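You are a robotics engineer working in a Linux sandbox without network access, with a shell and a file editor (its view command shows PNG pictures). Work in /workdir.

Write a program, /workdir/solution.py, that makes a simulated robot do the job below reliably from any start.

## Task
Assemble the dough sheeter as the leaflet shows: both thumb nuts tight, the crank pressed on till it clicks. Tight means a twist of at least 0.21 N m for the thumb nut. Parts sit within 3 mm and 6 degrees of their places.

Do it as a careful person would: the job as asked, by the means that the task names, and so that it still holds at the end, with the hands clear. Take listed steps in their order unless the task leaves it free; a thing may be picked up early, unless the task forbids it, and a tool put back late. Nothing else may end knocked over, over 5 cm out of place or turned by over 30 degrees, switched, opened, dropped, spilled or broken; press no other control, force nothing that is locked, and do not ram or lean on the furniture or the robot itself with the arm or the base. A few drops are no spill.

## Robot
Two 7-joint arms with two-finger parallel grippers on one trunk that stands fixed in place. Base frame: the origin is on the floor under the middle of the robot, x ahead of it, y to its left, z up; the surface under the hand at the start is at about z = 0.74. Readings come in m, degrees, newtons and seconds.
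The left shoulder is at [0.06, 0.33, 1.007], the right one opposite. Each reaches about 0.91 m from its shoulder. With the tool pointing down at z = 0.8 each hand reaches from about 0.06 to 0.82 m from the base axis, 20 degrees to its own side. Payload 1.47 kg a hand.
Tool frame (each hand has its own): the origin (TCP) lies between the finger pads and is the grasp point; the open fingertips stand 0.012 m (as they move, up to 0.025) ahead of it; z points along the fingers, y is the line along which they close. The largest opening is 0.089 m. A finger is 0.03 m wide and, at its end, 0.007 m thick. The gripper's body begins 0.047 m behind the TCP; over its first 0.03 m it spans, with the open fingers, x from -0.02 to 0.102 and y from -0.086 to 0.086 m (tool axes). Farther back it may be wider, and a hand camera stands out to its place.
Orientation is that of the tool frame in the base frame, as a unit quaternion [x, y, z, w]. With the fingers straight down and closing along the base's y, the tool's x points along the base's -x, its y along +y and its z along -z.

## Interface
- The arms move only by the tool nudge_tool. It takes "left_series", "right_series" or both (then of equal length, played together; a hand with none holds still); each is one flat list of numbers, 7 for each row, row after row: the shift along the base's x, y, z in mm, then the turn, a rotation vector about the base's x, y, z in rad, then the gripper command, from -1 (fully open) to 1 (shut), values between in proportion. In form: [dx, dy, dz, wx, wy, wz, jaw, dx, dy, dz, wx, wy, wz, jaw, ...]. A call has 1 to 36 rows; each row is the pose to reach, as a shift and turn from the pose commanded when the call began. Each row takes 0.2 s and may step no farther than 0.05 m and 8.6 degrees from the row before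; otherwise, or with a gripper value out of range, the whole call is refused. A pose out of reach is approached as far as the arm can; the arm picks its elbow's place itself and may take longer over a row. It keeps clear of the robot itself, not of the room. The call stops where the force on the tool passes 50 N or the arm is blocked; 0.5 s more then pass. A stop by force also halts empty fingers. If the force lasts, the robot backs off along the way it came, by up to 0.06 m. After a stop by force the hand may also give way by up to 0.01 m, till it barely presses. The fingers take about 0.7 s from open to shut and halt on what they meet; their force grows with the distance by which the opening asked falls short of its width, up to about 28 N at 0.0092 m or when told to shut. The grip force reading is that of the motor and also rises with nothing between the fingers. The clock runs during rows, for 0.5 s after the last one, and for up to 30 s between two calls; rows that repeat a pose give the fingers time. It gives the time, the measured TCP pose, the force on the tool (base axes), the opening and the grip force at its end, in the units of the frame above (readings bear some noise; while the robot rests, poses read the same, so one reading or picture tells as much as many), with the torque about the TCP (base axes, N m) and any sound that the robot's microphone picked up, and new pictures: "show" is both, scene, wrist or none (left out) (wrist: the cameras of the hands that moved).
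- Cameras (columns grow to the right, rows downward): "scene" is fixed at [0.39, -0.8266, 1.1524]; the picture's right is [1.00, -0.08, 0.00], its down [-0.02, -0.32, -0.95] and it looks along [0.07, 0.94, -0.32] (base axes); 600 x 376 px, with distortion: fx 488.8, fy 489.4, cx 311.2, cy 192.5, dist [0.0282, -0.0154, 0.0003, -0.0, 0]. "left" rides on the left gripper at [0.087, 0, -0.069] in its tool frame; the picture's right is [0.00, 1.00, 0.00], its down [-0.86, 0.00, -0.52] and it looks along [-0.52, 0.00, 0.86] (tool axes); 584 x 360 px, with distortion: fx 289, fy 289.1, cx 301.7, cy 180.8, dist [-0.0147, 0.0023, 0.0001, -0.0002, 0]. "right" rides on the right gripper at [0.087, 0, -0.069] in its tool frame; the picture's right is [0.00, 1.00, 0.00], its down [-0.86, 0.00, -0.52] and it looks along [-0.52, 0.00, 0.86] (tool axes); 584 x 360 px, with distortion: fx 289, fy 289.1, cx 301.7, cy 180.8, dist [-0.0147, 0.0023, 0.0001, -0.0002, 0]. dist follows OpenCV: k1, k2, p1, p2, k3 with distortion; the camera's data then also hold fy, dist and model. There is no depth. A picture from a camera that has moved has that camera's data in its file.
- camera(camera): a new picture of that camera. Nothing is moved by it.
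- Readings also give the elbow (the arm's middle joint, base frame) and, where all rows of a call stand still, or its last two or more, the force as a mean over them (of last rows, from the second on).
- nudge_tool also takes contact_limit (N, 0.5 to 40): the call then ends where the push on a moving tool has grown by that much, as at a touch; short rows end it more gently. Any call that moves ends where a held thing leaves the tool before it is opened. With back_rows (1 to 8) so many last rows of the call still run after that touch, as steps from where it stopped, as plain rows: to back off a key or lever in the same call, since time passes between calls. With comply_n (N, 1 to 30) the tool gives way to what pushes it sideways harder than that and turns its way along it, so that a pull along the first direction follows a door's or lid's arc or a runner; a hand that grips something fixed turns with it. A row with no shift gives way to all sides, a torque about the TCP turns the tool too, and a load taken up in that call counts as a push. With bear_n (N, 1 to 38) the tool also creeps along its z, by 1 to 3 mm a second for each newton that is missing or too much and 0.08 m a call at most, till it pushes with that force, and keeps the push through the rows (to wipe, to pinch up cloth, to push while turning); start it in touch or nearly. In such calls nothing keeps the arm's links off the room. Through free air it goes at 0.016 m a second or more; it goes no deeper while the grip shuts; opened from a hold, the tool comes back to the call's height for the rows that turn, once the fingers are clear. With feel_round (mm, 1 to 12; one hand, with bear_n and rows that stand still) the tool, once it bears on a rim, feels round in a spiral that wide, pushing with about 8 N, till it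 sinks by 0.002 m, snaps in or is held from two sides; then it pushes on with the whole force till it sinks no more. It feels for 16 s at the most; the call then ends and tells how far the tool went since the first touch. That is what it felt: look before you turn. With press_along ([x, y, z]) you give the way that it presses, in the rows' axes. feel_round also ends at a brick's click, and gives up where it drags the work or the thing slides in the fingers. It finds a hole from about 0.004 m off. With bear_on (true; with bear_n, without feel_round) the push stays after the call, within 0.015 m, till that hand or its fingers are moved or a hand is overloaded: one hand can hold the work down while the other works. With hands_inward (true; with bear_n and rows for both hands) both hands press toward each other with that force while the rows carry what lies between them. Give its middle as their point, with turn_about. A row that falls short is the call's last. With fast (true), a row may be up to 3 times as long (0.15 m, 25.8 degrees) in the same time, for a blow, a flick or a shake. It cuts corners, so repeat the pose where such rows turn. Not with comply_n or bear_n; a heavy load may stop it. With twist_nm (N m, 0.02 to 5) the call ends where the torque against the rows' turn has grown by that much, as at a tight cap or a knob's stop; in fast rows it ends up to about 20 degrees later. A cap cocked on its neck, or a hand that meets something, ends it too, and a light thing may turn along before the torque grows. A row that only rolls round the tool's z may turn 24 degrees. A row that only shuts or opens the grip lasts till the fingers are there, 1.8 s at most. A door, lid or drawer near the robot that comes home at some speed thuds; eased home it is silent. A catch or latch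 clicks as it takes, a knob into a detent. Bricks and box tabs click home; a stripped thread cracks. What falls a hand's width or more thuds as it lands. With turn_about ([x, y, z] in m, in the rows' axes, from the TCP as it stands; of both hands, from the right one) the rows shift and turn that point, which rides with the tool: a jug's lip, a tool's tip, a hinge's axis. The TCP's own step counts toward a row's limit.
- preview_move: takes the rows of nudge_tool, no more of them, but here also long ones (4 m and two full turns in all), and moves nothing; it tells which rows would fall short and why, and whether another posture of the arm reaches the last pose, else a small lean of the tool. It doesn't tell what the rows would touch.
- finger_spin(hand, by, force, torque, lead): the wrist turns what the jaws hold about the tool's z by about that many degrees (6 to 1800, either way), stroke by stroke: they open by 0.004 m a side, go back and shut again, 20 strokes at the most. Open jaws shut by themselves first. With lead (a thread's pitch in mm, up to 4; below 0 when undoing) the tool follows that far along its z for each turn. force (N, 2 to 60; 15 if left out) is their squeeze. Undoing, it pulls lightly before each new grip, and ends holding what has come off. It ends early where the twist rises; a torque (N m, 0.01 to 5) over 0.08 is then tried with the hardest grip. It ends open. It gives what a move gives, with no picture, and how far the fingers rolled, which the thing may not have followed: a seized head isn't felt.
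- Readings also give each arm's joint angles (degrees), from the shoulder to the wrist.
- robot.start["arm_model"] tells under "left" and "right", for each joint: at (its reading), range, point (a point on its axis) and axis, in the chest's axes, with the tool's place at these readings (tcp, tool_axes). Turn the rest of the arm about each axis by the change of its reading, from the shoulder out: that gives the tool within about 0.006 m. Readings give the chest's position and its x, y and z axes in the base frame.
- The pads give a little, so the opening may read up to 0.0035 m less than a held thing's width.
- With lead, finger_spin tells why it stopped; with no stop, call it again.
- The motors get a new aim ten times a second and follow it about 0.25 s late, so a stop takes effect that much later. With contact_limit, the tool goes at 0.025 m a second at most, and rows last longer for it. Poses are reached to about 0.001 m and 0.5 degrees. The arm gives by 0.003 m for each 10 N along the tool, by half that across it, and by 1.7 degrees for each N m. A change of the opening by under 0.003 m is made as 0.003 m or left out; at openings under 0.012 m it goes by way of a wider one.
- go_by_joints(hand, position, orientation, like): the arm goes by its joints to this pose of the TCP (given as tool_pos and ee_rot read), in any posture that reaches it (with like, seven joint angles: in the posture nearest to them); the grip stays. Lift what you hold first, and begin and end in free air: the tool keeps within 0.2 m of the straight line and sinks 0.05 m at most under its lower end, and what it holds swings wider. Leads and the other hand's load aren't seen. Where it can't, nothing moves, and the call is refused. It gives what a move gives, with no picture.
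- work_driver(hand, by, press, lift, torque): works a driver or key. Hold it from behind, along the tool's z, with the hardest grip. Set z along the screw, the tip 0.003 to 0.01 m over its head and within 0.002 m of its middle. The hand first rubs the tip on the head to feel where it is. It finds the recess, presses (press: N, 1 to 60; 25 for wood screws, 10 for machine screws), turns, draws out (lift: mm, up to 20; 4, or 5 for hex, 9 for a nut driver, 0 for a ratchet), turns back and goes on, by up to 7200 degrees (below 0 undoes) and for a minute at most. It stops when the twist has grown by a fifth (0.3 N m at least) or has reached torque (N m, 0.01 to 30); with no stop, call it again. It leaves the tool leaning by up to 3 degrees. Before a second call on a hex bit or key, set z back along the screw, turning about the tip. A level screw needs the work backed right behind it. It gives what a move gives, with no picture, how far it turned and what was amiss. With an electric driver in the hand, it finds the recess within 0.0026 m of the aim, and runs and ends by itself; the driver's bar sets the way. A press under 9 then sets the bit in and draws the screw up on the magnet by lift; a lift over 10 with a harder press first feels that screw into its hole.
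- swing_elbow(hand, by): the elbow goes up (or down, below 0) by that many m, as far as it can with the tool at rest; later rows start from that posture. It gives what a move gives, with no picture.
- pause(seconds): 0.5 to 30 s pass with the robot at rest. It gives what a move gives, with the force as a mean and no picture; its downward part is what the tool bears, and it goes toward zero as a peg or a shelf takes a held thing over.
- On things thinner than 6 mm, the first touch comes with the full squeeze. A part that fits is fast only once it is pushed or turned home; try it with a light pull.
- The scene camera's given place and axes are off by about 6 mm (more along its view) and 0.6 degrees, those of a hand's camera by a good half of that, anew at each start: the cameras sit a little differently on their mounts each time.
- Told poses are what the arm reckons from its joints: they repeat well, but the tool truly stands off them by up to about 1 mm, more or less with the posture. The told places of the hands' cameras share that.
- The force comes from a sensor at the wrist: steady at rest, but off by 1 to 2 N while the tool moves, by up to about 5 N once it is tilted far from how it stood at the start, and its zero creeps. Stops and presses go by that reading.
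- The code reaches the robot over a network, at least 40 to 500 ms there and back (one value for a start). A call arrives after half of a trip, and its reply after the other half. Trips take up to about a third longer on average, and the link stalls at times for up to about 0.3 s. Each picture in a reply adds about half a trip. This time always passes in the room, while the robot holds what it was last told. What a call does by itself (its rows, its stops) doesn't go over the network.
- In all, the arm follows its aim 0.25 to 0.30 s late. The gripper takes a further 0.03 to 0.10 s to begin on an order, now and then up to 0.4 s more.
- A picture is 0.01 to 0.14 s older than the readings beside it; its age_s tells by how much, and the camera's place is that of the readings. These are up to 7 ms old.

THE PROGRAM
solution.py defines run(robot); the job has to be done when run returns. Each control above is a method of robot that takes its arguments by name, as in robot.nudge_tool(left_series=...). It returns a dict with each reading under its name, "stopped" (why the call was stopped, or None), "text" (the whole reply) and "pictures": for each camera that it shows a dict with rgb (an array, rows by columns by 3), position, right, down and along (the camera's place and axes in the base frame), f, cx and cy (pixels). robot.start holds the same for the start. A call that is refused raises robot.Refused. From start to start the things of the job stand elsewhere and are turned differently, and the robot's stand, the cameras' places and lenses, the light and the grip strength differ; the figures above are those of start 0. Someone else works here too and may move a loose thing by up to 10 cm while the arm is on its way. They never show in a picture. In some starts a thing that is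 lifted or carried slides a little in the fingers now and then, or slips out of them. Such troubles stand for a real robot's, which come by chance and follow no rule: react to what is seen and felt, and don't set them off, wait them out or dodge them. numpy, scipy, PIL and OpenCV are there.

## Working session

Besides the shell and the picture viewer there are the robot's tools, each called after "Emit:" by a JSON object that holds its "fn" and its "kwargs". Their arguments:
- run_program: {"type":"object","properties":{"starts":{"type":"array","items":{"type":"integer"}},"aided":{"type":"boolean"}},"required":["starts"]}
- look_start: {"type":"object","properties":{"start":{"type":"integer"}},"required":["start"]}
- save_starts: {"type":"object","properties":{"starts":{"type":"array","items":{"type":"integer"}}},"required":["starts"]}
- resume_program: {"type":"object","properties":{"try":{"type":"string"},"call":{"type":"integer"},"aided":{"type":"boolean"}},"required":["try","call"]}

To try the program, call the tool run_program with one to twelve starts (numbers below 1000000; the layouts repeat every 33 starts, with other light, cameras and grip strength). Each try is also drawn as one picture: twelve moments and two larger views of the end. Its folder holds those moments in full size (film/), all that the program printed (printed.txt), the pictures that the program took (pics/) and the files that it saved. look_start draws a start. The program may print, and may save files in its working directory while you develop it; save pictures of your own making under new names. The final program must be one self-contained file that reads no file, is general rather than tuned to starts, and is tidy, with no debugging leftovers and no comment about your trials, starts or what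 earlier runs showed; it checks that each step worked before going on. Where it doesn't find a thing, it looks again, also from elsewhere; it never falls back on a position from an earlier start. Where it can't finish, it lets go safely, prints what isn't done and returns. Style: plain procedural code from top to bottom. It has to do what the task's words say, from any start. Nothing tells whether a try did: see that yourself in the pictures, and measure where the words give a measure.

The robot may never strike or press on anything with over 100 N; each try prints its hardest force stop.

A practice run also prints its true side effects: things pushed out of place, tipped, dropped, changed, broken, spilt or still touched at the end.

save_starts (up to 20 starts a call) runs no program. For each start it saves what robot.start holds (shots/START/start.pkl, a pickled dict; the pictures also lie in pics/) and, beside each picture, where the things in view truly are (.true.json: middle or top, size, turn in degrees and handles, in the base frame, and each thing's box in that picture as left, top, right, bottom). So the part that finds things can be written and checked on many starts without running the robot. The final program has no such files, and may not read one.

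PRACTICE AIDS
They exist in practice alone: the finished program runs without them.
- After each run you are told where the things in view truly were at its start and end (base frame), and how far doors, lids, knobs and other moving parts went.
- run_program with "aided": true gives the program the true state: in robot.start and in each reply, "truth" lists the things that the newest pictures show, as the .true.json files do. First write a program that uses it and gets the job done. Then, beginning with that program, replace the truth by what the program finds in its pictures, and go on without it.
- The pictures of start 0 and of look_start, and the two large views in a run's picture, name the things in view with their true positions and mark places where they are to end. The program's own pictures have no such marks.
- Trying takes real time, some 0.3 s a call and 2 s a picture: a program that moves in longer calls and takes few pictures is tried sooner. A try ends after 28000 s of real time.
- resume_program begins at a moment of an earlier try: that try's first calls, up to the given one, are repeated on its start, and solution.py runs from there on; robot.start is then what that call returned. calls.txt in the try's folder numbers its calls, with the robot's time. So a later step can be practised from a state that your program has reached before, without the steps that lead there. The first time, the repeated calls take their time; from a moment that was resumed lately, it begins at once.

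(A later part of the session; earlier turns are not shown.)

```bash
cd /workdir; ls; ls dev; wc -l dev/*.py; cat dev/geo.py
```

```text
dev
pics
runs
shots
solution.py
start0
tmp
arm.py
build.py
bundle.py
c1.py
dbg.py
explib.py
fit.py
geo.py
mont.py
old
parts.py
room.py
shapes0.py
tools.py
v1.py
x1.py
  152 dev/arm.py
    7 dev/build.py
   69 dev/bundle.py
   41 dev/c1.py
   12 dev/dbg.py
   56 dev/explib.py
   64 dev/fit.py
  260 dev/geo.py
   12 dev/mont.py
  139 dev/parts.py
  180 dev/room.py
   52 dev/shapes0.py
   31 dev/tools.py
   15 dev/v1.py
   71 dev/x1.py
 1161 total
import functools

import cv2
import numpy as np
from scipy.optimize import least_squares
from scipy.spatial import ConvexHull, cKDTree
from scipy.spatial.transform import Rotation

# ----------------------------------------------------------------------------------------------------------------
# Poses (4 x 4 matrices, lengths in mm)
# ----------------------------------------------------------------------------------------------------------------

X, Y, Z = np.eye(3)


def pose(place=(0, 0, 0), turn=np.eye(3)):
    T = np.eye(4)
    T[:3, :3], T[:3, 3] = turn, place
    return T


def rot(axis, degrees):
    return Rotation.from_rotvec(unit(axis) * np.radians(degrees)).as_matrix()


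def unit(v):
    v = np.asarray(v, float)
    return v / np.maximum(np.linalg.norm(v, axis=-1, keepdims=True), 1e-12)


def inverse(T):
    return pose(-T[:3, :3].T @ T[:3, 3], T[:3, :3].T)


def apply(T, points):
    return np.asarray(points, float) @ T[:3, :3].T + T[:3, 3]


def apply_each(poses, points):
    """The points under each of many poses: poses by points by 3."""
    return points @ poses[:, :3, :3].transpose(0, 2, 1) + poses[:, None, :3, 3]


def shifted(T, by):
    return pose(T[:3, 3] + by, T[:3, :3])


def rotvec(turn):
    return Rotation.from_matrix(turn).as_rotvec()


def twisted(T, twist):
    """T shifted by twist[:3] and turned about its own origin by the rotation vector twist[3:]."""
    return pose(T[:3, 3] + twist[:3], Rotation.from_rotvec(twist[3:]).as_matrix() @ T[:3, :3])


def twist_between(A, B):
    return np.r_[B[:3, 3] - A[:3, 3], rotvec(B[:3, :3] @ A[:3, :3].T)]


def apart(A, B):
    """Distance in mm and angle in degrees between two poses."""
    twist = twist_between(A, B)
    return np.linalg.norm(twist[:3]), np.degrees(np.linalg.norm(twist[3:]))


def swing(a, b):
    """The shortest turn that takes direction a to direction b."""
    a, b = unit(a), unit(b)
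    axis = np.cross(a, b)
    if np.linalg.norm(axis) < 1e-8:
        axis = np.cross(a, X if abs(a[0]) < 0.9 else Y)
    return rot(axis, np.degrees(np.arccos(np.clip(a @ b, -1, 1))))


# ----------------------------------------------------------------------------------------------------------------
# Shapes: unions of convex pieces, with points along their edges for fitting them to pictures
# ----------------------------------------------------------------------------------------------------------------

def box(xs, ys, zs):
    return np.array([(x, y, z) for x in xs for y in ys for z in zs], float)


def circle(radius, z, at=(0, 0), sides=32):
    a = (np.arange(sides) + 0.5) * 2 * np.pi / sides
    return np.c_[at[0] + radius * np.cos(a), at[1] + radius * np.sin(a), np.full(sides, z)]


def lathe(profile, at=(0, 0), sides=32):
    return np.vstack([circle(radius, z, at, sides) for radius, z in profile])


def rectangle(half_x, half_y, z, at=(0, 0)):
    return np.array([(at[0] + i * half_x, at[1] + j * half_y, z) for i, j in ((1, 1), (-1, 1), (-1, -1), (1, -1))])


def along_line(a, b, step):
    count = max(1, round(np.linalg.norm(b - a) / step))
    return a + np.outer((np.arange(count) + 0.5) / count, b - a)


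def skin(pieces, step):
    """Points about a step apart on the faces and edges of convex pieces."""
    points = []
    for piece in pieces:
        for a, b, c in piece[ConvexHull(piece).simplices]:
            a, b, c = min(((a, b, c), (b, c, a), (c, a, b)), key=lambda t: np.linalg.norm(t[1] - t[2]))
            for share in np.linspace(0, 1, 2 + int(2 * max(np.linalg.norm(b - a), np.linalg.norm(c - a)) / step)):
                p, q = a + share * (b - a), a + share * (c - a)
                points.append(np.linspace(p, q, 2 + int(2 * np.linalg.norm(q - p) / step)))
    points = np.vstack([*pieces, *points])
    first = np.unique(np.round(points / step), axis=0, return_index=True)[1]
    return np.vstack([points[first], *[piece for piece in pieces if len(piece) <= 16]])


def depth_outside(shape, points):
    """How far points (in the shape's axes) lie outside it; negative inside."""
    heights = points @ shape["planes"][:, :3].T + shape["planes"][:, 3]
    return np.maximum.reduceat(heights, shape["starts"], axis=1).min(axis=1)


def make_shape(pieces, marks=(), step=2.0):
    """pieces: corner points of convex solids; marks: (closed outline, normal) of rims that lie in a face."""
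    planes, starts, edges = [], [], []
    for piece in pieces:
        hull = ConvexHull(piece)
        starts.append(len(planes))
        planes += list(np.unique(hull.equations.round(5) + 0.0, axis=0))
        for i, others in enumerate(hull.neighbors):
            for k, j in enumerate(others):
                n, m = hull.equations[i, :3], hull.equations[j, :3]
                if i < j and n @ m < 0.99999:
                    a, b = piece[np.delete(hull.simplices[i], k)]
                    edges += [(p, unit(b - a), n, m) for p in along_line(a, b, step)]
    shape = {"planes": np.array(planes), "starts": np.array(starts)}
    edges = np.array(edges)
    point, way, n = edges[:, 0], edges[:, 1], edges[:, 2]
    angles = (np.arange(36) + 0.5) * np.pi / 18
    filled = np.mean([depth_outside(shape, point + 0.2 * (np.cos(a) * n + np.sin(a) * np.cross(way, n))) < 1e-4
                      for a in angles], axis=0)
    rounded = (edges[:, 2] * edges[:, 3]).sum(axis=1) > 0.92
    keep = np.where(rounded, filled < 0.52, (abs(filled - 0.5) > 0.1) & (filled < 0.9))
    twins = cKDTree(point).query_pairs(0.05, output_type="ndarray")
    keep[twins[keep[twins[:, 0]], 1]] = False
    edges, rounded = edges[keep], rounded[keep]
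    for outline, normal in marks:
        rim = [(p, unit(b - a), normal, normal) for a, b in zip(outline, np.roll(outline, 1, axis=0))
               for p in along_line(a, b, step)]
        edges, rounded = np.concatenate([edges, rim]), np.r_[rounded, np.zeros(len(rim), bool)]
    corners = np.vstack(pieces)
    corners = corners[ConvexHull(corners).vertices]
    shape.update(edges=edges, rounded=rounded, corners=corners, pieces=pieces,
                 radius=np.linalg.norm(corners, axis=1).max())
    return shape


def ray_hits(shape, eye, points):
    """For the rays from eye to points (shape's axes): the share of the way at which each enters each piece."""
    planes, starts = shape["planes"].astype(np.float32), shape["starts"]
    at_eye = (planes[:, :3] @ eye + planes[:, 3] + 0.08).astype(np.float32)
    fall = (eye - points).astype(np.float32) @ planes[:, :3].T
    share = at_eye / np.where(abs(fall) < 1e-6, np.float32(1e-6), fall)
    enter = np.maximum.reduceat(np.where(fall > -1e-6, share, -np.inf), starts, axis=1)
    leave = np.minimum.reduceat(np.where(fall > -1e-6, np.inf, share), starts, axis=1)
    return np.where((enter < leave) & (leave > 0), enter, np.inf)


def hidden(eye, points, bodies):
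    """Which points are covered, seen from eye, by the bodies (pairs of shape and pose)."""
    covered = np.zeros(len(points), bool)
    ways = unit(points - eye)
    for shape, T in bodies:
        centre = T[:3, 3] - eye
        near = ~covered & (centre @ centre - (ways @ centre) ** 2 < shape["radius"] ** 2)
        if near.any():
            back = inverse(T)
            covered[near] = ray_hits(shape, apply(back, eye), apply(back, points[near])).min(axis=1) < 1
    return covered


# ----------------------------------------------------------------------------------------------------------------
# Pictures and the fitting of shapes to their edges
# ----------------------------------------------------------------------------------------------------------------

def make_view(picture):
    """A picture freed of its distortion, with its camera's told pose."""
    K = np.array([[picture["f"], 0, picture["cx"]], [0, picture.get("fy", picture["f"]), picture["cy"]], [0, 0, 1]])
    height, width = picture["rgb"].shape[:2]
    maps = cv2.initUndistortRectifyMap(K, np.array(picture.get("dist", np.zeros(5)), float), None, K,
                                       (width, height), cv2.CV_32FC1)
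    image = cv2.remap(picture["rgb"].astype(np.float32), *maps, cv2.INTER_CUBIC, borderMode=cv2.BORDER_REPLICATE)
    axes = Rotation.from_matrix(np.c_[picture["right"], picture["down"], picture["along"]]).as_matrix()
    return {"image": cv2.GaussianBlur(np.clip(image, 0, 255), (0, 0), 0.6), "K": K,
            "eye": pose(1000 * np.array(picture["position"]), axes)}


def project(view, points):
    local = (points - view["eye"][:3, 3]) @ view["eye"][:3, :3]
    depth = np.maximum(local[..., 2], 1e-3)
    return local[..., :2] / depth[..., None] * view["K"].diagonal()[:2] + view["K"][:2, 2], depth


def rays(view, pixels):
    flat = (np.asarray(pixels, float) - view["K"][:2, 2]) / view["K"].diagonal()[:2]
    return np.concatenate([flat, np.ones_like(flat[..., :1])], axis=-1) @ view["eye"][:3, :3].T


def on_level(view, pixels, z):
    ways, eye = rays(view, pixels), view["eye"][:3, 3]
    return eye + ways * (z - eye[2]) / np.minimum(ways[..., 2:], -1e-3)


def in_picture(view, pixels, rim=4):
    size = np.array(view["image"].shape[1::-1])
    return ((pixels > rim) & (pixels < size - 1 - rim)).all(axis=-1)


def sample(image, pixels):
    pixels = pixels.astype(np.float32)
    return cv2.remap(image, pixels[..., 0], pixels[..., 1], cv2.INTER_LINEAR, borderMode=cv2.BORDER_REPLICATE)


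def seen_edges(view, shape, T, others=()):
    """Indices of the shape's edge points that show in the view."""
    eye, edges = view["eye"][:3, 3], shape["edges"]
    to_eye = apply(inverse(T), eye) - edges[:, 0]
    facing = np.einsum("nk,nfk->nf", to_eye, edges[:, 2:]) > 0
    points = apply(T, edges[:, 0])
    pixels, depth = project(view, points)
    good = np.where(shape["rounded"], facing[:, 0] != facing[:, 1], True) & in_picture(view, pixels) & (depth > 20)
    good &= abs((unit(to_eye) * edges[:, 1]).sum(axis=1)) < 0.95
    index = np.flatnonzero(good)
    index = index[~hidden(eye, points[index], [(shape, T), *others])]
    if "covered" in view:
        column, row = pixels[index].round().astype(int).T
        index = index[~view["covered"][row, column]]
    return index


def edge_offsets(view, shape, T, index, reach):
    """For edge points: their places, the pixels gained per mm of shift, how far the picture's edge is, its worth."""
    points = apply(T, shape["edges"][index, 0])
    pixels, depth = project(view, points)
    tangent = unit(project(view, points + 0.1 * shape["edges"][index, 1] @ T[:3, :3].T)[0] - pixels)
    normal = tangent[:, ::-1] * (-1, 1)
    steps = np.arange(-np.ceil(reach) - 1.5, np.ceil(reach) + 1.6, 0.5)
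    line = pixels[:, None] + steps[:, None] * normal[:, None]
    profile = sum(sample(view["image"], line + side * tangent[:, None]) for side in (-1, 0, 1)) / 3
    slope = np.linalg.norm(profile[:, 2:] - profile[:, :-2], axis=2)
    noise = 1.5 + 0.035 * profile[:, 1:-1].mean(axis=2)
    strength = (slope ** 2 / (slope ** 2 + (2 * noise) ** 2))[:, 1:-1]
    peak = (slope[:, 1:-1] >= slope[:, 2:]) & (slope[:, 1:-1] > slope[:, :-2])
    merit = peak * strength * np.exp(-(steps[2:-2] / reach) ** 2)
    best, each = merit.argmax(axis=1), np.arange(len(index))
    before, top, after = (slope[each, best + k] for k in range(3))
    offset = steps[best + 2] + 0.25 * (after - before) / np.maximum(2 * top - before - after, 1e-6) * peak[each, best]
    scaled = normal * view["K"].diagonal()[:2]
    flat = (pixels - view["K"][:2, 2]) / view["K"].diagonal()[:2]
    gain = np.c_[scaled, -(scaled * flat).sum(axis=1)] / depth[:, None] @ view["eye"][:3, :3].T
    return points, gain, offset, (peak * strength)[each, best]
```

```bash
cd /workdir; cat dev/parts.py; cat dev/arm.py
```

```text
from geo import *

# ----------------------------------------------------------------------------------------------------------------
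# The kit. Each part's axes are those of the frame once it is mounted: x across the rollers, y along them, z up.
# ----------------------------------------------------------------------------------------------------------------

POST_Y, POST_TOP, SILL, STUD_X, STUD_TOP = 85.0, 123.0, 40.0, 20.5, 147.0
SOCKET_X, SOCKET_TOP, BRIDGE_THICK, BOARD_THICK = 59.5, 69.0, 8.0, 12.0
LYING = rot(X, -90)


def frame_shape():
    pieces, marks = [box((-84.3, 84.3), (-107.5, 107.5), (3, 13.8))], []
    for side in (-1, 1):
        y, x = POST_Y * side, SOCKET_X * side
        pieces.append(box((-28.2, 28.2), (y - 6.5, y + 6.5), (13.8, SILL)))
        for end in (-1, 1):
            pieces.append(box((12.9 * end, 28.2 * end), (y - 6.5, y + 6.5), (SILL, POST_TOP)))
            pieces.append(np.array([(a * end, y + b, c) for b in (-3.6, 3.6)
                                    for a, c in ((28.2, 13.8), (57.7, 13.8), (28.2, 59))]))
        pieces.append(lathe([(2.8, POST_TOP), (2.8, STUD_TOP - 1.5), (2, STUD_TOP - 0.5)], (STUD_X * side, y), 20))
        pieces.append(box((x - 14.8, x + 14.8), (-26.8, 26.8), (13.8, SOCKET_TOP)))
        marks.append((rectangle(8.8, 20.8, SOCKET_TOP, (x, 0)), Z))
    return make_shape(pieces, marks, 3.5)


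def bearing_shape(height, groove_above, groove_below):
    top, pieces = height / 2, []
    angles = np.radians(np.linspace(-90, 90, 9))
    for pair in zip(angles[:-1], angles[1:]):
        pieces.append(np.array([(5.3 * np.sin(a), y, z) for a in pair for y in (-11.5, 11.5) for z in (
            top - 5.3 * groove_above * np.cos(a), 5.3 * groove_below * np.cos(a) - top)]))
    for end in (-1, 1):
        pieces.append(box((5.3 * end, 12 * end), (-11.5, 11.5), (-top, top)))
        pieces += [box((12 * end, 17 * end), (7.4 * side, 11.5 * side), (-top, top)) for side in (-1, 1)]
    return make_shape(pieces, (), 2.0)


def roller_shape(with_pin):
    profiles = [[(18, -58.8), (18, 58.8)], [(7, -70), (7, 70)], [(4.2, -106 if with_pin else -100), (4.2, 100)]]
    profiles += [[(3, -121.5), (3, -106)]] * with_pin
    return make_shape([lathe(p, sides=40 if p[0][0] > 10 else 20) @ LYING.T for p in profiles], (), 4.0)


def plate_shape():
    walls = [box((-34.8, 34.8), (55.8 * side, 59.7 * side), (4.3, 21.3)) for side in (-1, 1)]
    return make_shape([box((-34.8, 34.8), (-59.7, 59.7), (0, 4.3)), box((-8, 8), (-20, 20), (-14, 0)), *walls], (), 3.5)


def bridge_shape():
    pieces = [box((-23, 23), (-70, 70), (0, BRIDGE_THICK)), lathe([(23, BRIDGE_THICK), (23, 20.8)], sides=40)]
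    marks = [(circle(18.7, 20.8, sides=40), Z)]
    for side in (-1, 1):
        pieces.append(box((-29, 29), (70 * side, 100 * side), (0, BRIDGE_THICK)))
        marks.append((circle(3.7, BRIDGE_THICK, (STUD_X * side, POST_Y * side), 16), Z))
    return make_shape(pieces, marks, 3.5)


def nut_shape():
    pieces = [lathe([(13.6, -3.2), (13.6, 8)]), lathe([(7.9, -8.5), (7.9, -3.2)], sides=24)]
    return make_shape(pieces, [(circle(3.2, 8, sides=12), Z), (circle(3.2, -8.5, sides=12), -Z)], 2.5)


def duster_shape():
    return make_shape([lathe([(18, -28.5), (18, 14.7)]), lathe([(18.7, 14.7), (18.7, 23.7), (14.2, 28.2)])], (), 3.5)


def crank_shape():
    """The origin is the mouth of the bore; the arm hangs down."""
    grip = lathe([(8, -70), (11, -66.5), (11, -26), (8, -22.5)], (0, 55)) @ LYING.T
    pieces = [lathe([(11, -23.7), (11, 0)]) @ LYING.T, box((-6.3, 6.3), (-22.5, -12.3), (-60, 0)), grip]
    return make_shape(pieces, [(circle(4.2, 0, sides=12) @ LYING.T, Y)], 2.5)


def board_shape():
    """The board that the frame is fixed to, with the wooden rests for rollers, bridge and plates."""
    pieces = [box((-180, 130), (-420, 420), (-BOARD_THICK, 0))]
    pieces += [box((x - 11, x + 11), (y - 5, y + 5), (0, 29)) for x in (19, 89) for y in (198, 362)]
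    pieces += [box((71, 115), (y - 4, y + 4), (0, 8)) for y in (-350, -250)]
    pieces += [box((x - 15, x + 15), (-367, -313), (0, 16)) for x in (0, -105)]
    return make_shape(pieces, (), 6.0)


def leaflet_shape():
    """The origin is the middle of the lower edge."""
    return make_shape([box((0, 3), (-210, 210), (0, 297)) @ rot(Y, 27).T], (), 8.0)


SHAPES = {
    "frame": frame_shape(), "bottom bearing": bearing_shape(18, 1, 0), "middle bearing": bearing_shape(40, 1, 1),
    "top bearing": bearing_shape(25, 0, 1), "white roller": roller_shape(False), "steel roller": roller_shape(True),
    "feed plate": plate_shape(), "top bridge": bridge_shape(), "thumb nut": nut_shape(),
    "flour duster": duster_shape(), "crank handle": crank_shape(),
    "column": make_shape([lathe([(62, 0), (62, 330)], sides=12)], (), 50.0),
    "board": board_shape(), "leaflet": leaflet_shape(),
}

# ----------------------------------------------------------------------------------------------------------------
# The hand, in tool axes
# ----------------------------------------------------------------------------------------------------------------

OPEN, PAD_HALF, PAD_LENGTH = 89.0, 15.5, 38.0
CAMERA = pose((87, 0, -69), np.c_[Y, unit((-0.8554, 0, -0.518)), unit((-0.518, 0, 0.8554))])
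DOWN = np.diag([-1.0, 1.0, -1.0])


def fingertip(opening):
    """How far the fingertips stand ahead of the TCP."""
    return 55 * np.sqrt(1 - (0.6448 - (OPEN - opening) / 110) ** 2) - 30


def finger_pieces(opening):
    y, tip, pieces = opening / 2, fingertip(opening), []
    for side in (-1, 1):
        pieces.append(box((-PAD_HALF, PAD_HALF), (y * side, (y + 7) * side), (tip - PAD_LENGTH, tip)))
        pieces.append(box((-9, 9), ((y + 6) * side, (y + 13) * side), (tip - 40, tip - 10)))
        pieces.append(np.array([(x, b * side, c) for x in (-14, 14) for b, c in (
            (y + 2, tip - 38), (y + 17, tip - 38), (y + 17, tip - 50), (28, -72), (13, -72))]))
        pieces.append(np.array([(x, b * side, c) for x in (-8, 8) for b, c in (
            (y + 15, tip - 39), (y + 42, tip - 64), (y + 42, tip - 80), (40, -88), (y + 10, tip - 50))]))
    return pieces


BODY_PIECES = [
    np.vstack([rectangle(22, 45, -47), rectangle(33, 50, -90), rectangle(38, 48, -155)]),
    box((-58, -30), (-17, 17), (-120, -82)),
    np.array([(x, y, z) for y in (-13, 13) for x, z in ((98, -65), (112, -85), (90, -99), (72, -78))]),
    np.array([(x, y, z) for y in (-6, 6) for x, z in ((80, -84), (86, -95), (35, -114), (35, -128))]),
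    lathe([(42, -155), (52, -170), (55, -295)], sides=10),
]


@functools.cache
def finger_points(opening):
    pieces = finger_pieces(opening)
    return np.vstack([skin(pieces[0::4], 3.5), skin([p for k, p in enumerate(pieces) if k % 4], 6.0)])


BODY_POINTS = np.vstack([skin(BODY_PIECES[:-1], 9.0), skin(BODY_PIECES[-1:], 18.0)])
from parts import *

# ----------------------------------------------------------------------------------------------------------------
# The arms: readings, kinematics and moves
# ----------------------------------------------------------------------------------------------------------------

HANDS = ("left", "right")
arms = {}
world = {}


def note(reply):
    for hand, arm in arms.items():
        arm["tool"] = pose(1000 * np.array(reply[hand + "_tool_pos"]),
                           Rotation.from_quat(reply[hand + "_ee_rot"]).as_matrix())
        arm["opening"] = 1000 * reply[hand + "_grip_width"]
        arm["force"] = np.array(reply[hand + "_force"])
        arm["torque"] = np.array(reply[hand + "_ft_torque"])
        arm["joints"] = np.array(reply[hand + "_joint angles"])
    return reply


def set_up_arms(robot):
    world["robot"] = robot
    chest = pose(1000 * np.array(robot.start["chest position"]), np.array(robot.start["chest axes"]).T)
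    for hand in HANDS:
        model = robot.start["arm_model"][hand]
        tool_axes = Rotation.from_matrix(np.array(model["tool_axes"]).T).as_matrix()
        arms[hand] = {"at": np.array(model["at"]), "range": np.array(model["range"]),
                      "points": apply(chest, 1000 * np.array(model["point"])),
                      "axes": unit(model["axis"]) @ chest[:3, :3].T,
                      "tool at": chest @ pose(1000 * np.array(model["tcp"]), tool_axes),
                      "mount": np.eye(4), "held": None}
    note(robot.start)
    for arm in arms.values():
        arm["aim"], arm["asked"] = arm["tool"], arm["opening"]


def forward(arm, joints):
    """Tool turns and places, and the joints' axes and points, for rows of joint angles."""
    turn, place = np.tile(np.eye(3), (len(joints), 1, 1)), np.zeros((len(joints), 3))
    axes, points = [], []
    for angle, axis, point in zip(np.radians(joints - arm["at"]).T, arm["axes"], arm["points"]):
        axes.append(turn @ axis)
        points.append(turn @ point + place)
        cross = np.cross(np.eye(3), axis)
        turn = turn @ (np.eye(3) + np.sin(angle)[:, None, None] * cross
                       + (1 - np.cos(angle))[:, None, None] * (cross @ cross))
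        place = points[-1] - turn @ point
    return (turn @ arm["tool at"][:3, :3], turn @ arm["tool at"][:3, 3] + place,
            np.stack(axes, axis=1), np.stack(points, axis=1))


def postures(hand, tools):
    """Elbow-up joint angles for tool poses, and their ease: about the degrees left to the nearest limit."""
    arm, tools = arms[hand], np.asarray(tools).reshape(-1, 4, 4)
    wrist = tools[:, :3, 3] - 245 * tools[:, :3, 2] - arm["points"][0]
    joints = np.tile([0.0, 0, 0, 100, 0, 75, 0], (len(tools), 1))
    joints[:, 0] = np.degrees(np.arctan2(wrist[:, 1], wrist[:, 0])) * arm["axes"][0, 2]
    turn, _, axes, _ = forward(arm, joints)
    joints[:, 6] = np.degrees(np.arctan2((np.cross(turn[:, :, 1], tools[:, :3, 1]) * axes[:, 6]).sum(axis=1),
                                         (turn[:, :, 1] * tools[:, :3, 1]).sum(axis=1)))
    for _ in range(22):
        turn, place, axes, points = forward(arm, joints)
        miss = np.c_[(tools[:, :3, 3] - place) / 300, rotvec(tools[:, :3, :3] @ turn.transpose(0, 2, 1))]
        jacobian = np.concatenate([np.cross(axes, place[:, None] - points) / 300, axes], axis=2)
        jacobian[:, 2] = 0
        step = jacobian @ np.linalg.solve(jacobian.transpose(0, 2, 1) @ jacobian + 0.002 * np.eye(6), miss[..., None])
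        joints += np.degrees(step[..., 0] / np.maximum(1, abs(step).max(axis=1) / 0.4))
    joints[:, 6] = (joints[:, 6] + 180) % 360 - 180
    low, high = arm["range"].T.copy()
    low[3], high[3], low[4], high[4], low[5], high[5] = 28, 168, -100, 100, 2, 165
    ease = np.minimum(joints - low, high - joints).min(axis=1)
    return joints, np.where(np.linalg.norm(miss, axis=1) < 0.005, ease, -90)


def line(start, end, step=35.0, turn_step=8.0):
    """Poses in even steps from start (left out) to end."""
    distance, angle = apart(start, end)
    count = int(max(1, np.ceil(distance / step), np.ceil(angle / turn_step)))
    return [twisted(start, twist_between(start, end) * k / count) for k in range(1, count + 1)]


def rows_for(hand, path):
    arm = arms[hand]
    jaw = float(np.clip(1 - 2 * arm["asked"] / OPEN, -1, 1))
    return [float(value) for T in path for value in (*twist_between(arm["aim"], T), jaw)]


def play(hand, path, **options):
    """Sends the hand along a list of poses; returns the last reply, which tells of any stop."""
    arm, first = arms[hand], 0
    while first < len(path):
        part, start = path[first:first + 36], arm["aim"]
        swept = np.cumsum([apart(a, b)[1] for a, b in zip([start] + part, part)])
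        part = part[:np.count_nonzero(swept < 170)]
        reply = note(world["robot"].nudge_tool(**{hand + "_series": rows_for(hand, part)}, **options))
        arm["aim"], first = part[-1], first + len(part)
        if "on the row's line" in reply["text"]:
            way = unit(part[-1][:3, 3] - start[:3, 3])
            arm["aim"] = shifted(part[-1], way * (way @ (arm["tool"][:3, 3] - part[-1][:3, 3])))
        elif reply["stopped"]:
            arm["aim"] = arm["tool"]
        if reply["stopped"]:
            break
    return reply


def move(hand, to, step=35.0, rest=0, **options):
    return play(hand, line(arms[hand]["aim"], to, step) + [to] * rest, **options)


def set_jaws(hand, opening):
    arms[hand]["asked"] = opening
    return play(hand, [arms[hand]["aim"]] * 2)


def heading(hand, T, last_joint):
    """The direction in which the camera stands off the TCP, in degrees, counting whole turns as the wrist does."""
    arm = arms[hand]
    outward = T[:3, 3] - 245 * T[:3, 2] - arm["points"][0]
    side = swing(T[:3, 2], -Z) @ T[:3, 0]
    rough = np.degrees(np.arctan2(outward[1], outward[0])) - last_joint * arm["axes"][6] @ arm["tool at"][:3, 2]
    return rough + (np.degrees(np.arctan2(side[1], side[0])) - rough + 180) % 360 - 180


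def route(hand, start, end, step=30.0):
    """Poses from start to end along which the wrist rolls the way round that its last joint allows."""
    lean, end_lean = (rotvec(swing(-Z, T[:3, 2])) for T in (start, end))
    level = swing(start[:3, 2], -Z) @ start[:3, :3]
    roll = heading(hand, end, postures(hand, end)[0][0, 6]) - heading(hand, start, arms[hand]["joints"][6])
    shift, turn = end[:3, 3] - start[:3, 3], abs(roll) + np.degrees(np.linalg.norm(end_lean - lean))
    count = int(max(1, np.ceil(np.linalg.norm(shift) / step), np.ceil(turn / 8)))
    return [pose(start[:3, 3] + share * shift,
                 Rotation.from_rotvec(lean + share * (end_lean - lean)).as_matrix() @ rot(Z, share * roll) @ level)
            for share in np.linspace(0, 1, count + 1)]


def look(hand):
    arm = arms[hand]
    view = make_view(world["robot"].camera(camera=hand)["pictures"][hand])
    view.update(hand=hand, told=view["eye"], eye=view["eye"] @ arm["mount"], tool=arm["tool"], opening=arm["opening"])
    view["covered"] = finger_mask(view)
    return view


def finger_mask(view):
    mask = np.zeros(view["image"].shape[:2], np.uint8)
    for piece in finger_pieces(view["opening"]):
        pixels = np.clip(project(view, apply(view["tool"], piece))[0], -3000, 3000)
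        cv2.fillConvexPoly(mask, cv2.convexHull(pixels.round().astype(np.int32)), 1)
    return cv2.dilate(mask, np.ones((7, 7))) > 0
```

```bash
cd /workdir; cat dev/fit.py; cat dev/room.py; cat dev/dbg.py; cat dev/c1.py; cat dev/build.py
```

```text
from arm import *

# ----------------------------------------------------------------------------------------------------------------
# Fitting poses to pictures
# ----------------------------------------------------------------------------------------------------------------


def spread(mm, degrees):
    """The weight of a belief in a pose that is good to so many mm and degrees (one figure or one for each axis)."""
    return np.diag(1 / np.r_[np.ones(3) * mm, np.ones(3) * np.radians(degrees)] ** 2)


def edge_terms(view, shape, T, index, reach):
    points, gain, offset, strength = edge_offsets(view, shape, T, index, reach)
    return points, gain, offset, strength / (1 + (2.5 * offset / reach) ** 2) ** 2


def fit(shape, T, views, reaches, belief, others=()):
    """Moves a shape from pose T till its edges lie on those of the views. Returns the pose and the share that do."""
    start, share = T, 0.0
    for k, reach in enumerate(reaches):
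        if k % 2 == 0:
            seen = [(view, index) for view in views if len(index := seen_edges(view, shape, T, others)) > 4]
        if not seen:
            return T, 0.0
        H, b, found = belief.copy(), -belief @ twist_between(start, T), []
        for view, index in seen:
            points, gain, offset, weight = edge_terms(view, shape, T, index, reach)
            J = np.c_[gain, np.cross(points - T[:3, 3], gain)]
            H, b = H + J.T @ (J * weight[:, None]) / reach, b + J.T @ (weight * offset) / reach
            found.append(weight)
        T, share = twisted(T, np.linalg.solve(H, b)), np.concatenate(found).mean()
    return T, share


def calibrate(hand, views, frame):
    """Finds how the hand's camera really sits on its mount, along with the frame's pose, from views of the frame."""
    shape, count = SHAPES["frame"], len(views)
    mount, slips, start = np.zeros(6), np.zeros((count, 6)), frame
    beliefs = [spread((3, 3, 6), 0.5), spread((9, 9, 3), (0.1, 0.1, 5))] + [spread(0.5, 0.08)] * count
    for reach in (14, 12, 10, 8, 6, 5, 4, 3, 2, 2, 1.5, 1.5):
        H, b = np.zeros((12 + 6 * count,) * 2), np.zeros(12 + 6 * count)
        for k, (belief, value) in enumerate(zip(beliefs, [mount, twist_between(start, frame), *slips])):
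            H[6 * k:6 * k + 6, 6 * k:6 * k + 6], b[6 * k:6 * k + 6] = belief, -belief @ value
        for k, view in enumerate(views):
            view["eye"] = twisted(view["told"] @ twisted(np.eye(4), mount), slips[k])
            points, gain, offset, weight = edge_terms(view, shape, frame, seen_edges(view, shape, frame), reach)
            lever, axes = np.cross(points - view["eye"][:3, 3], gain), view["told"][:3, :3]
            J = np.c_[-gain @ axes, -lever @ axes, gain, np.cross(points - frame[:3, 3], gain), -gain, -lever]
            columns = np.r_[:12, 12 + 6 * k:18 + 6 * k]
            H[np.ix_(columns, columns)] += J.T @ (J * weight[:, None]) / reach ** 2
            b[columns] += J.T @ (weight * offset) / reach ** 2
        step = np.linalg.solve(H, b)
        mount, frame, slips = mount + step[:6], twisted(frame, step[6:12]), slips + step[12:].reshape(count, 6)
    arms[hand]["mount"] = twisted(np.eye(4), mount)
    for view in views:
        view["eye"] = view["told"] @ arms[hand]["mount"]
    return frame


def looking_at(target, turn, pitch, distance):
    """The tool pose whose camera looks at a point: turned about z from straight ahead, pitched up from straight down."""
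    axes = rot(Z, turn) @ rot(Y, 31.2 - pitch) @ DOWN
    return pose(target - axes @ (CAMERA[:3, 3] + distance * CAMERA[:3, 2]), axes)
from fit import *

# ----------------------------------------------------------------------------------------------------------------
# The room: what stands where, how high it is, and the way over it
# ----------------------------------------------------------------------------------------------------------------

TABLE, MAP_CORNER, MAP_SIZE = 740.0, np.array([-100, -850]), np.array([1400, 1700])
things = []


def board_level():
    return world["frame"][2, 3] if "frame" in world else TABLE + BOARD_THICK


def pose_of(thing):
    return world["frame"] @ thing["seat"] if thing["state"] == "mounted" else thing["pose"]


def bodies(*left_out):
    """Shapes and poses of all that is known to stand in the room."""
    known = [(SHAPES["column"], pose((*arm["points"][0, :2], TABLE))) for arm in arms.values()]
    known += [(SHAPES[name], world[key]) for name, key in (("board", "frame"), ("frame", "frame"),
                                                          ("leaflet", "leaflet")) if key in world]
    return known + [(SHAPES[thing["name"]], pose_of(thing)) for thing in things
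                    if thing["state"] != "held" and not any(thing is other for other in left_out)]


def relief(known):
    """Maps of the heights in the room, one cell for each mm, with all things made wider by so many mm."""
    heights = np.full(MAP_SIZE, board_level() - BOARD_THICK, np.float32)
    for shape, T in known:
        for piece, planes in zip(shape["pieces"], np.split(shape["planes"], shape["starts"][1:])):
            corners = apply(T, piece)[:, :2] - MAP_CORNER
            low, high = (np.clip(v, 0, MAP_SIZE).astype(int) for v in (corners.min(axis=0), corners.max(axis=0) + 2))
            x, y = (np.arange(low[k], high[k]) + MAP_CORNER[k] - T[k, 3] for k in (0, 1))
            normals = planes[:, :3] @ T[:3, :3].T
            upward = np.where(abs(normals[:, 2]) < 1e-5, 1e-5, normals[:, 2])
            z = T[2, 3] - (planes[:, 3] + x[:, None, None] * normals[:, 0] + y[:, None] * normals[:, 1]) / upward
            top, bottom = z[..., upward > 0].min(axis=2), z[..., upward < 0].max(axis=2)
            cells = heights[low[0]:high[0], low[1]:high[1]]
            cells[:] = np.where(bottom <= top, np.maximum(cells, top), cells)
    maps = {0: heights}
    for width, before in ((1, 0), (3, 1), (6, 3)):
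        maps[width] = cv2.dilate(maps[before], cv2.getStructuringElement(cv2.MORPH_ELLIPSE,
                                                                        (2 * (width - before) + 1,) * 2))
    maps[18] = cv2.dilate(maps[6], np.ones((23, 23)))
    return maps


def height_at(heights, points):
    i, j = (np.clip(points[..., k] - (MAP_CORNER[k] - 0.5), 0, MAP_SIZE[k] - 1).astype(np.int32) for k in (0, 1))
    return heights.ravel()[i * MAP_SIZE[1] + j]


def headroom(heights, poses, points):
    """For each pose: the least height of the points, which ride with it, over the map."""
    poses, least = np.asarray(poses, np.float32).reshape(-1, 4, 4), [np.zeros(0)]
    for first in range(0, len(poses), 100):
        placed = apply_each(poses[first:first + 100], points.astype(np.float32))
        least.append((placed[..., 2] - height_at(heights, placed)).min(axis=1))
    return np.concatenate(least)


def elbow_room(maps, tools, opening):
    """How free the hand is at each pose: 0 where it would touch something, up to 3 where it has plenty of room."""
    tools, points = np.asarray(tools).reshape(-1, 4, 4), finger_points(round(opening))
    level, free = np.zeros(len(tools), int), np.arange(len(tools))
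    for finger_gap, body_gap in ((1, 3), (3, 6), (6, 18)):
        free = free[headroom(maps[finger_gap], tools[free], points) > 1.2]
        free = free[headroom(maps[body_gap], tools[free], BODY_POINTS) > min(body_gap, 8)]
        level[free] += 1
    return level


def safe_heights():
    """The map for moves in free air, which leaves room for loose things wherever they may have been put."""
    return np.maximum(relief(bodies())[18], board_level() + 55)


def hand_points(hand):
    arm = arms[hand]
    points = [finger_points(round(arm["opening"])), finger_points(round(max(arm["asked"], arm["opening"]))),
              BODY_POINTS]
    if arm["held"]:
        points.append(apply(arm["in hand"], SHAPES[arm["held"]["name"]]["edges"][:, 0]))
    return np.vstack(points)


def way_over(hand, to):
    """Poses that lead up, over all that is in the way, and down to a pose."""
    start = arms[hand]["aim"]
    across = np.array(route(hand, start, to))
    z = across[:, 2, 3] + np.maximum(0, 12 - headroom(safe_heights(), across, hand_points(hand)))
    z = np.max([z, np.r_[z[1:], z[-1]], np.r_[z[0], z[:-1]]], axis=0)
    z = np.minimum(np.maximum.accumulate(z), np.maximum.accumulate(z[::-1])[::-1])
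    index = np.arange(len(z))
    across[:, 2, 3] = (z - 30 * abs(index[:, None] - index)).max(axis=1)
    rise = line(start, across[0]) * bool(across[0, 2, 3] > start[2, 3] + 1)
    fall = line(across[-1], to) * bool(across[-1, 2, 3] > to[2, 3] + 1)
    return rise, list(across), [across[-1]] * bool(fall) + fall


def falls_short(hand, path):
    path = [path[k] for k in np.unique(np.linspace(0, len(path) - 1, 30).astype(int))]
    swept = np.cumsum([apart(a, b)[1] for a, b in zip([arms[hand]["aim"]] + path, path)])
    rows = rows_for(hand, path[:np.count_nonzero(swept < 170)])
    return "fall short" in world["robot"].preview_move(**{hand + "_series": rows})["text"]


def straighten(hand):
    """Brings the arm back to its elbow-up posture, with the hand upright and high above where it is."""
    arm = arms[hand]
    outward = arm["tool"][:2, 3] - arm["points"][0, :2]
    place = arm["points"][0, :2] + unit(outward) * np.clip(np.linalg.norm(outward), 300, 480)
    move(hand, shifted(arm["aim"], Z * max(0, 1080 - arm["aim"][2, 3])))
    to = pose((*place, 1100), rot(Z, np.degrees(np.arctan2(outward[1], outward[0])) + 180) @ DOWN)
    try:
        note(world["robot"].go_by_joints(hand=hand, position=list(to[:3, 3] / 1000),
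                                         orientation=list(Rotation.from_matrix(to[:3, :3]).as_quat()),
                                         like=list(postures(hand, to)[0][0])))
    except world["robot"].Refused:
        pass
    arm["aim"] = arm["tool"]


def travel(hand, to, rest=1):
    """Takes the hand, and what it holds, through free air to a pose. Tells whether it got there."""
    arm = arms[hand]
    for attempt in range(2):
        rise, across, fall = way_over(hand, to)
        joints, ease = postures(hand, [arm["aim"]] + across[::2])
        contorted = ease[0] > 0 and abs(joints[0] - arm["joints"])[[0, 1, 3, 5]].max() > 45
        if attempt == 0 and (contorted or falls_short(hand, rise + across + fall)):
            straighten(hand)
            continue
        reply = play(hand, rise + across + fall + [to] * rest)
        distance, angle = apart(arm["aim"], arm["tool"])
        arm["aim"] = twisted(arm["aim"], twist_between(arm["aim"], arm["tool"]) * (1 if distance > 3 else 0.25))
        if reply["stopped"]:
            return False
        if distance < 3 and angle < 1.5:
            return True
        if distance < 8 and angle < 4:
            return not move(hand, to, rest=1)["stopped"]
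    return False


def park(hand):
    side = 1 if hand == "left" else -1
    to = pose((330, 500 * side, 1090), rot(Z, 180 + 30 * side) @ DOWN)
    return apart(to, arms[hand]["tool"])[0] < 20 or travel(hand, to, rest=0)


def take_turn(hand):
    """Gets the other hand out of this one's way."""
    park(HANDS[hand == "left"])


def look_at(hand, target, distance, pitch, earlier=(), left_out=()):
    """A picture of a point, from where the hand gets to easily and at an angle to the earlier views; or None."""
    arm, known = arms[hand], bodies(*left_out)
    choices = np.array([(turn, pitch + tip, distance + extra) for turn in range(0, 360, 15)
                        for tip in (-30, -15, 0, 15) for extra in (0, 40, 90)])
    tools = np.array([looking_at(target, *choice) for choice in choices])
    joints, ease = postures(hand, tools)
    eyes = (tools @ CAMERA)[:, :3, 3]
    cost = (abs(joints[:, 6] - arm["joints"][6]) / 150 + abs(choices[:, 1] - pitch) / 20
            + (choices[:, 2] - distance) / 40 + np.maximum(0, 30 - ease) / 15)
    for view in earlier:
        angle = np.degrees(np.arccos(np.clip(unit(eyes - target) @ unit(view["eye"][:3, 3] - target), -1, 1)))
        cost += np.maximum(0, 48 - angle) / 6
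    usable = np.flatnonzero(ease > 10)
    usable = usable[headroom(safe_heights(), tools[usable], np.vstack([finger_points(89), BODY_POINTS])) > 12]
    around = target + box((-12, 12), (-12, 12), (0, 15))
    cost[usable] += [8 * hidden(eyes[k], around, known).mean() for k in usable] if left_out else 0
    arm["asked"] = arm["asked"] if arm["held"] else OPEN
    for k in usable[np.argsort(cost[usable])][:3]:
        if travel(hand, tools[k], rest=2):
            return look(hand)
    return None
import pickle, time
VIEWS=[]
def log(*a):
    with open('log.txt','a') as f: print(f'{time.time()-T0:5.0f}',*[np.round(x,2) if isinstance(x,(np.ndarray,float,np.floating)) else x for x in a],file=f)
T0=time.time()
def tw(A,B): t=twist_between(A,B); return np.r_[t[:3],np.degrees(t[3:])]
def keep(v,tag,bodies=()):
    w={k:v[k] for k in ('K','eye','told','tool','opening','hand') if k in v}
    w.update(tag=tag,bodies=list(bodies),png=cv2.imencode('.png',(np.clip(v['image'],0,255)*8).astype(np.uint16) if 0 else np.clip(v['image']+.5,0,255).astype(np.uint8))[1])
    VIEWS.append(w); return w
def dump(**extra):
    pickle.dump(dict(views=VIEWS,**extra),open('views.pkl','wb'))
def run(robot):
    set_up_arms(robot)
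    T={}
    def add(ts):
        for t in ts: T[(t['name'],tuple(t['centre']))]=t
    add(robot.start['truth'])
    cam=robot.camera
    class R:
        def __getattr__(s,k): return getattr(robot,k)
        def camera(s,**k):
            r=cam(**k); add(r['truth']); return r
    world['robot']=R()
    old=straighten
    def st(h): log('straighten',h,arms[h]['joints']); old(h)
    globals()['straighten']=st
    try:
        for h,s in (('right',-1),('left',1)):
            eye=np.array((430,230*s,1230)); tgt=eye+500*(rot(Y,-15)@-Z)
            log(h,travel(h,looking_at(tgt,180,-15,500),rest=2),arms[h]['joints']); keep(look(h),'over')
        f=[t for t in T.values() if t['name']=='sheeter frame'][0]
        F=world['frame']=pose((1000*f['centre'][0],1000*f['centre'][1],752))
        world['leaflet']=shifted(F,(205,-50,-12))
        for h,s in (('right',-1),('left',1)):
            take_turn(h); vs=[]
            for p in (10,40,40):
                vs.append(look_at(h,F[:3,3]+(0,0,50),260,p,vs)); log(h,arms[h]['joints'],vs[-1]['eye'][:3,3]-F[:3,3])
            F2=calibrate(h,vs,F); log(h,'mount',tw(np.eye(4),arms[h]['mount']),'frame',tw(F,F2))
            for v in vs: keep(v,'cal',[('frame',F2)])
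            for x,y,p in ((60,200,15),(60,400,15),(-110,380,15),(-110,170,15)):
                v=look_at(h,apply(F,(x,y*s,0)),330,p); keep(v,'survey'); log(h,arms[h]['joints'],v['eye'][:3,3]-F[:3,3])
            mine=[t for t in T.values() if (1000*t['centre'][1]-F[1,3])*s>0 and t['name'] not in('sheeter frame','leaflet','sheeter board')]
            odd=[t for t in mine if t['tilt']>8 and t['name'].split()[1] not in('roller','handle')]
            rest=[t for t in mine if t not in odd]; np.random.default_rng(int(abs(F[0,3]+arms[h]['joints'][0]*10))).shuffle(rest)
            for t in odd+rest[:2]:
                c=1000*np.array(t['centre']); vs=[]
                for k in range(2):
                    v=look_at(h,c,190 if max(t['size'])<.1 else 250,30,vs)
                    if v is None: log('no view',t); continue
                    vs.append(v); keep(v,'close')['thing']=t
        log('done')
    finally: dump(truth=list(T.values()),frame=world.get('frame'),model=robot.start['arm_model'])
import sys,re
out=[]
for f in sys.argv[1:]:
    s=open(f'/workdir/dev/{f}.py').read()
    s=re.sub(r'^from (geo|parts|arm|fit|room|see|plan|job|dbg) import \*\n','',s,flags=re.M)
    out.append(s.strip('\n'))
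open('/workdir/solution.py','w').write('\n\n\n'.join(out)+'\n')
```

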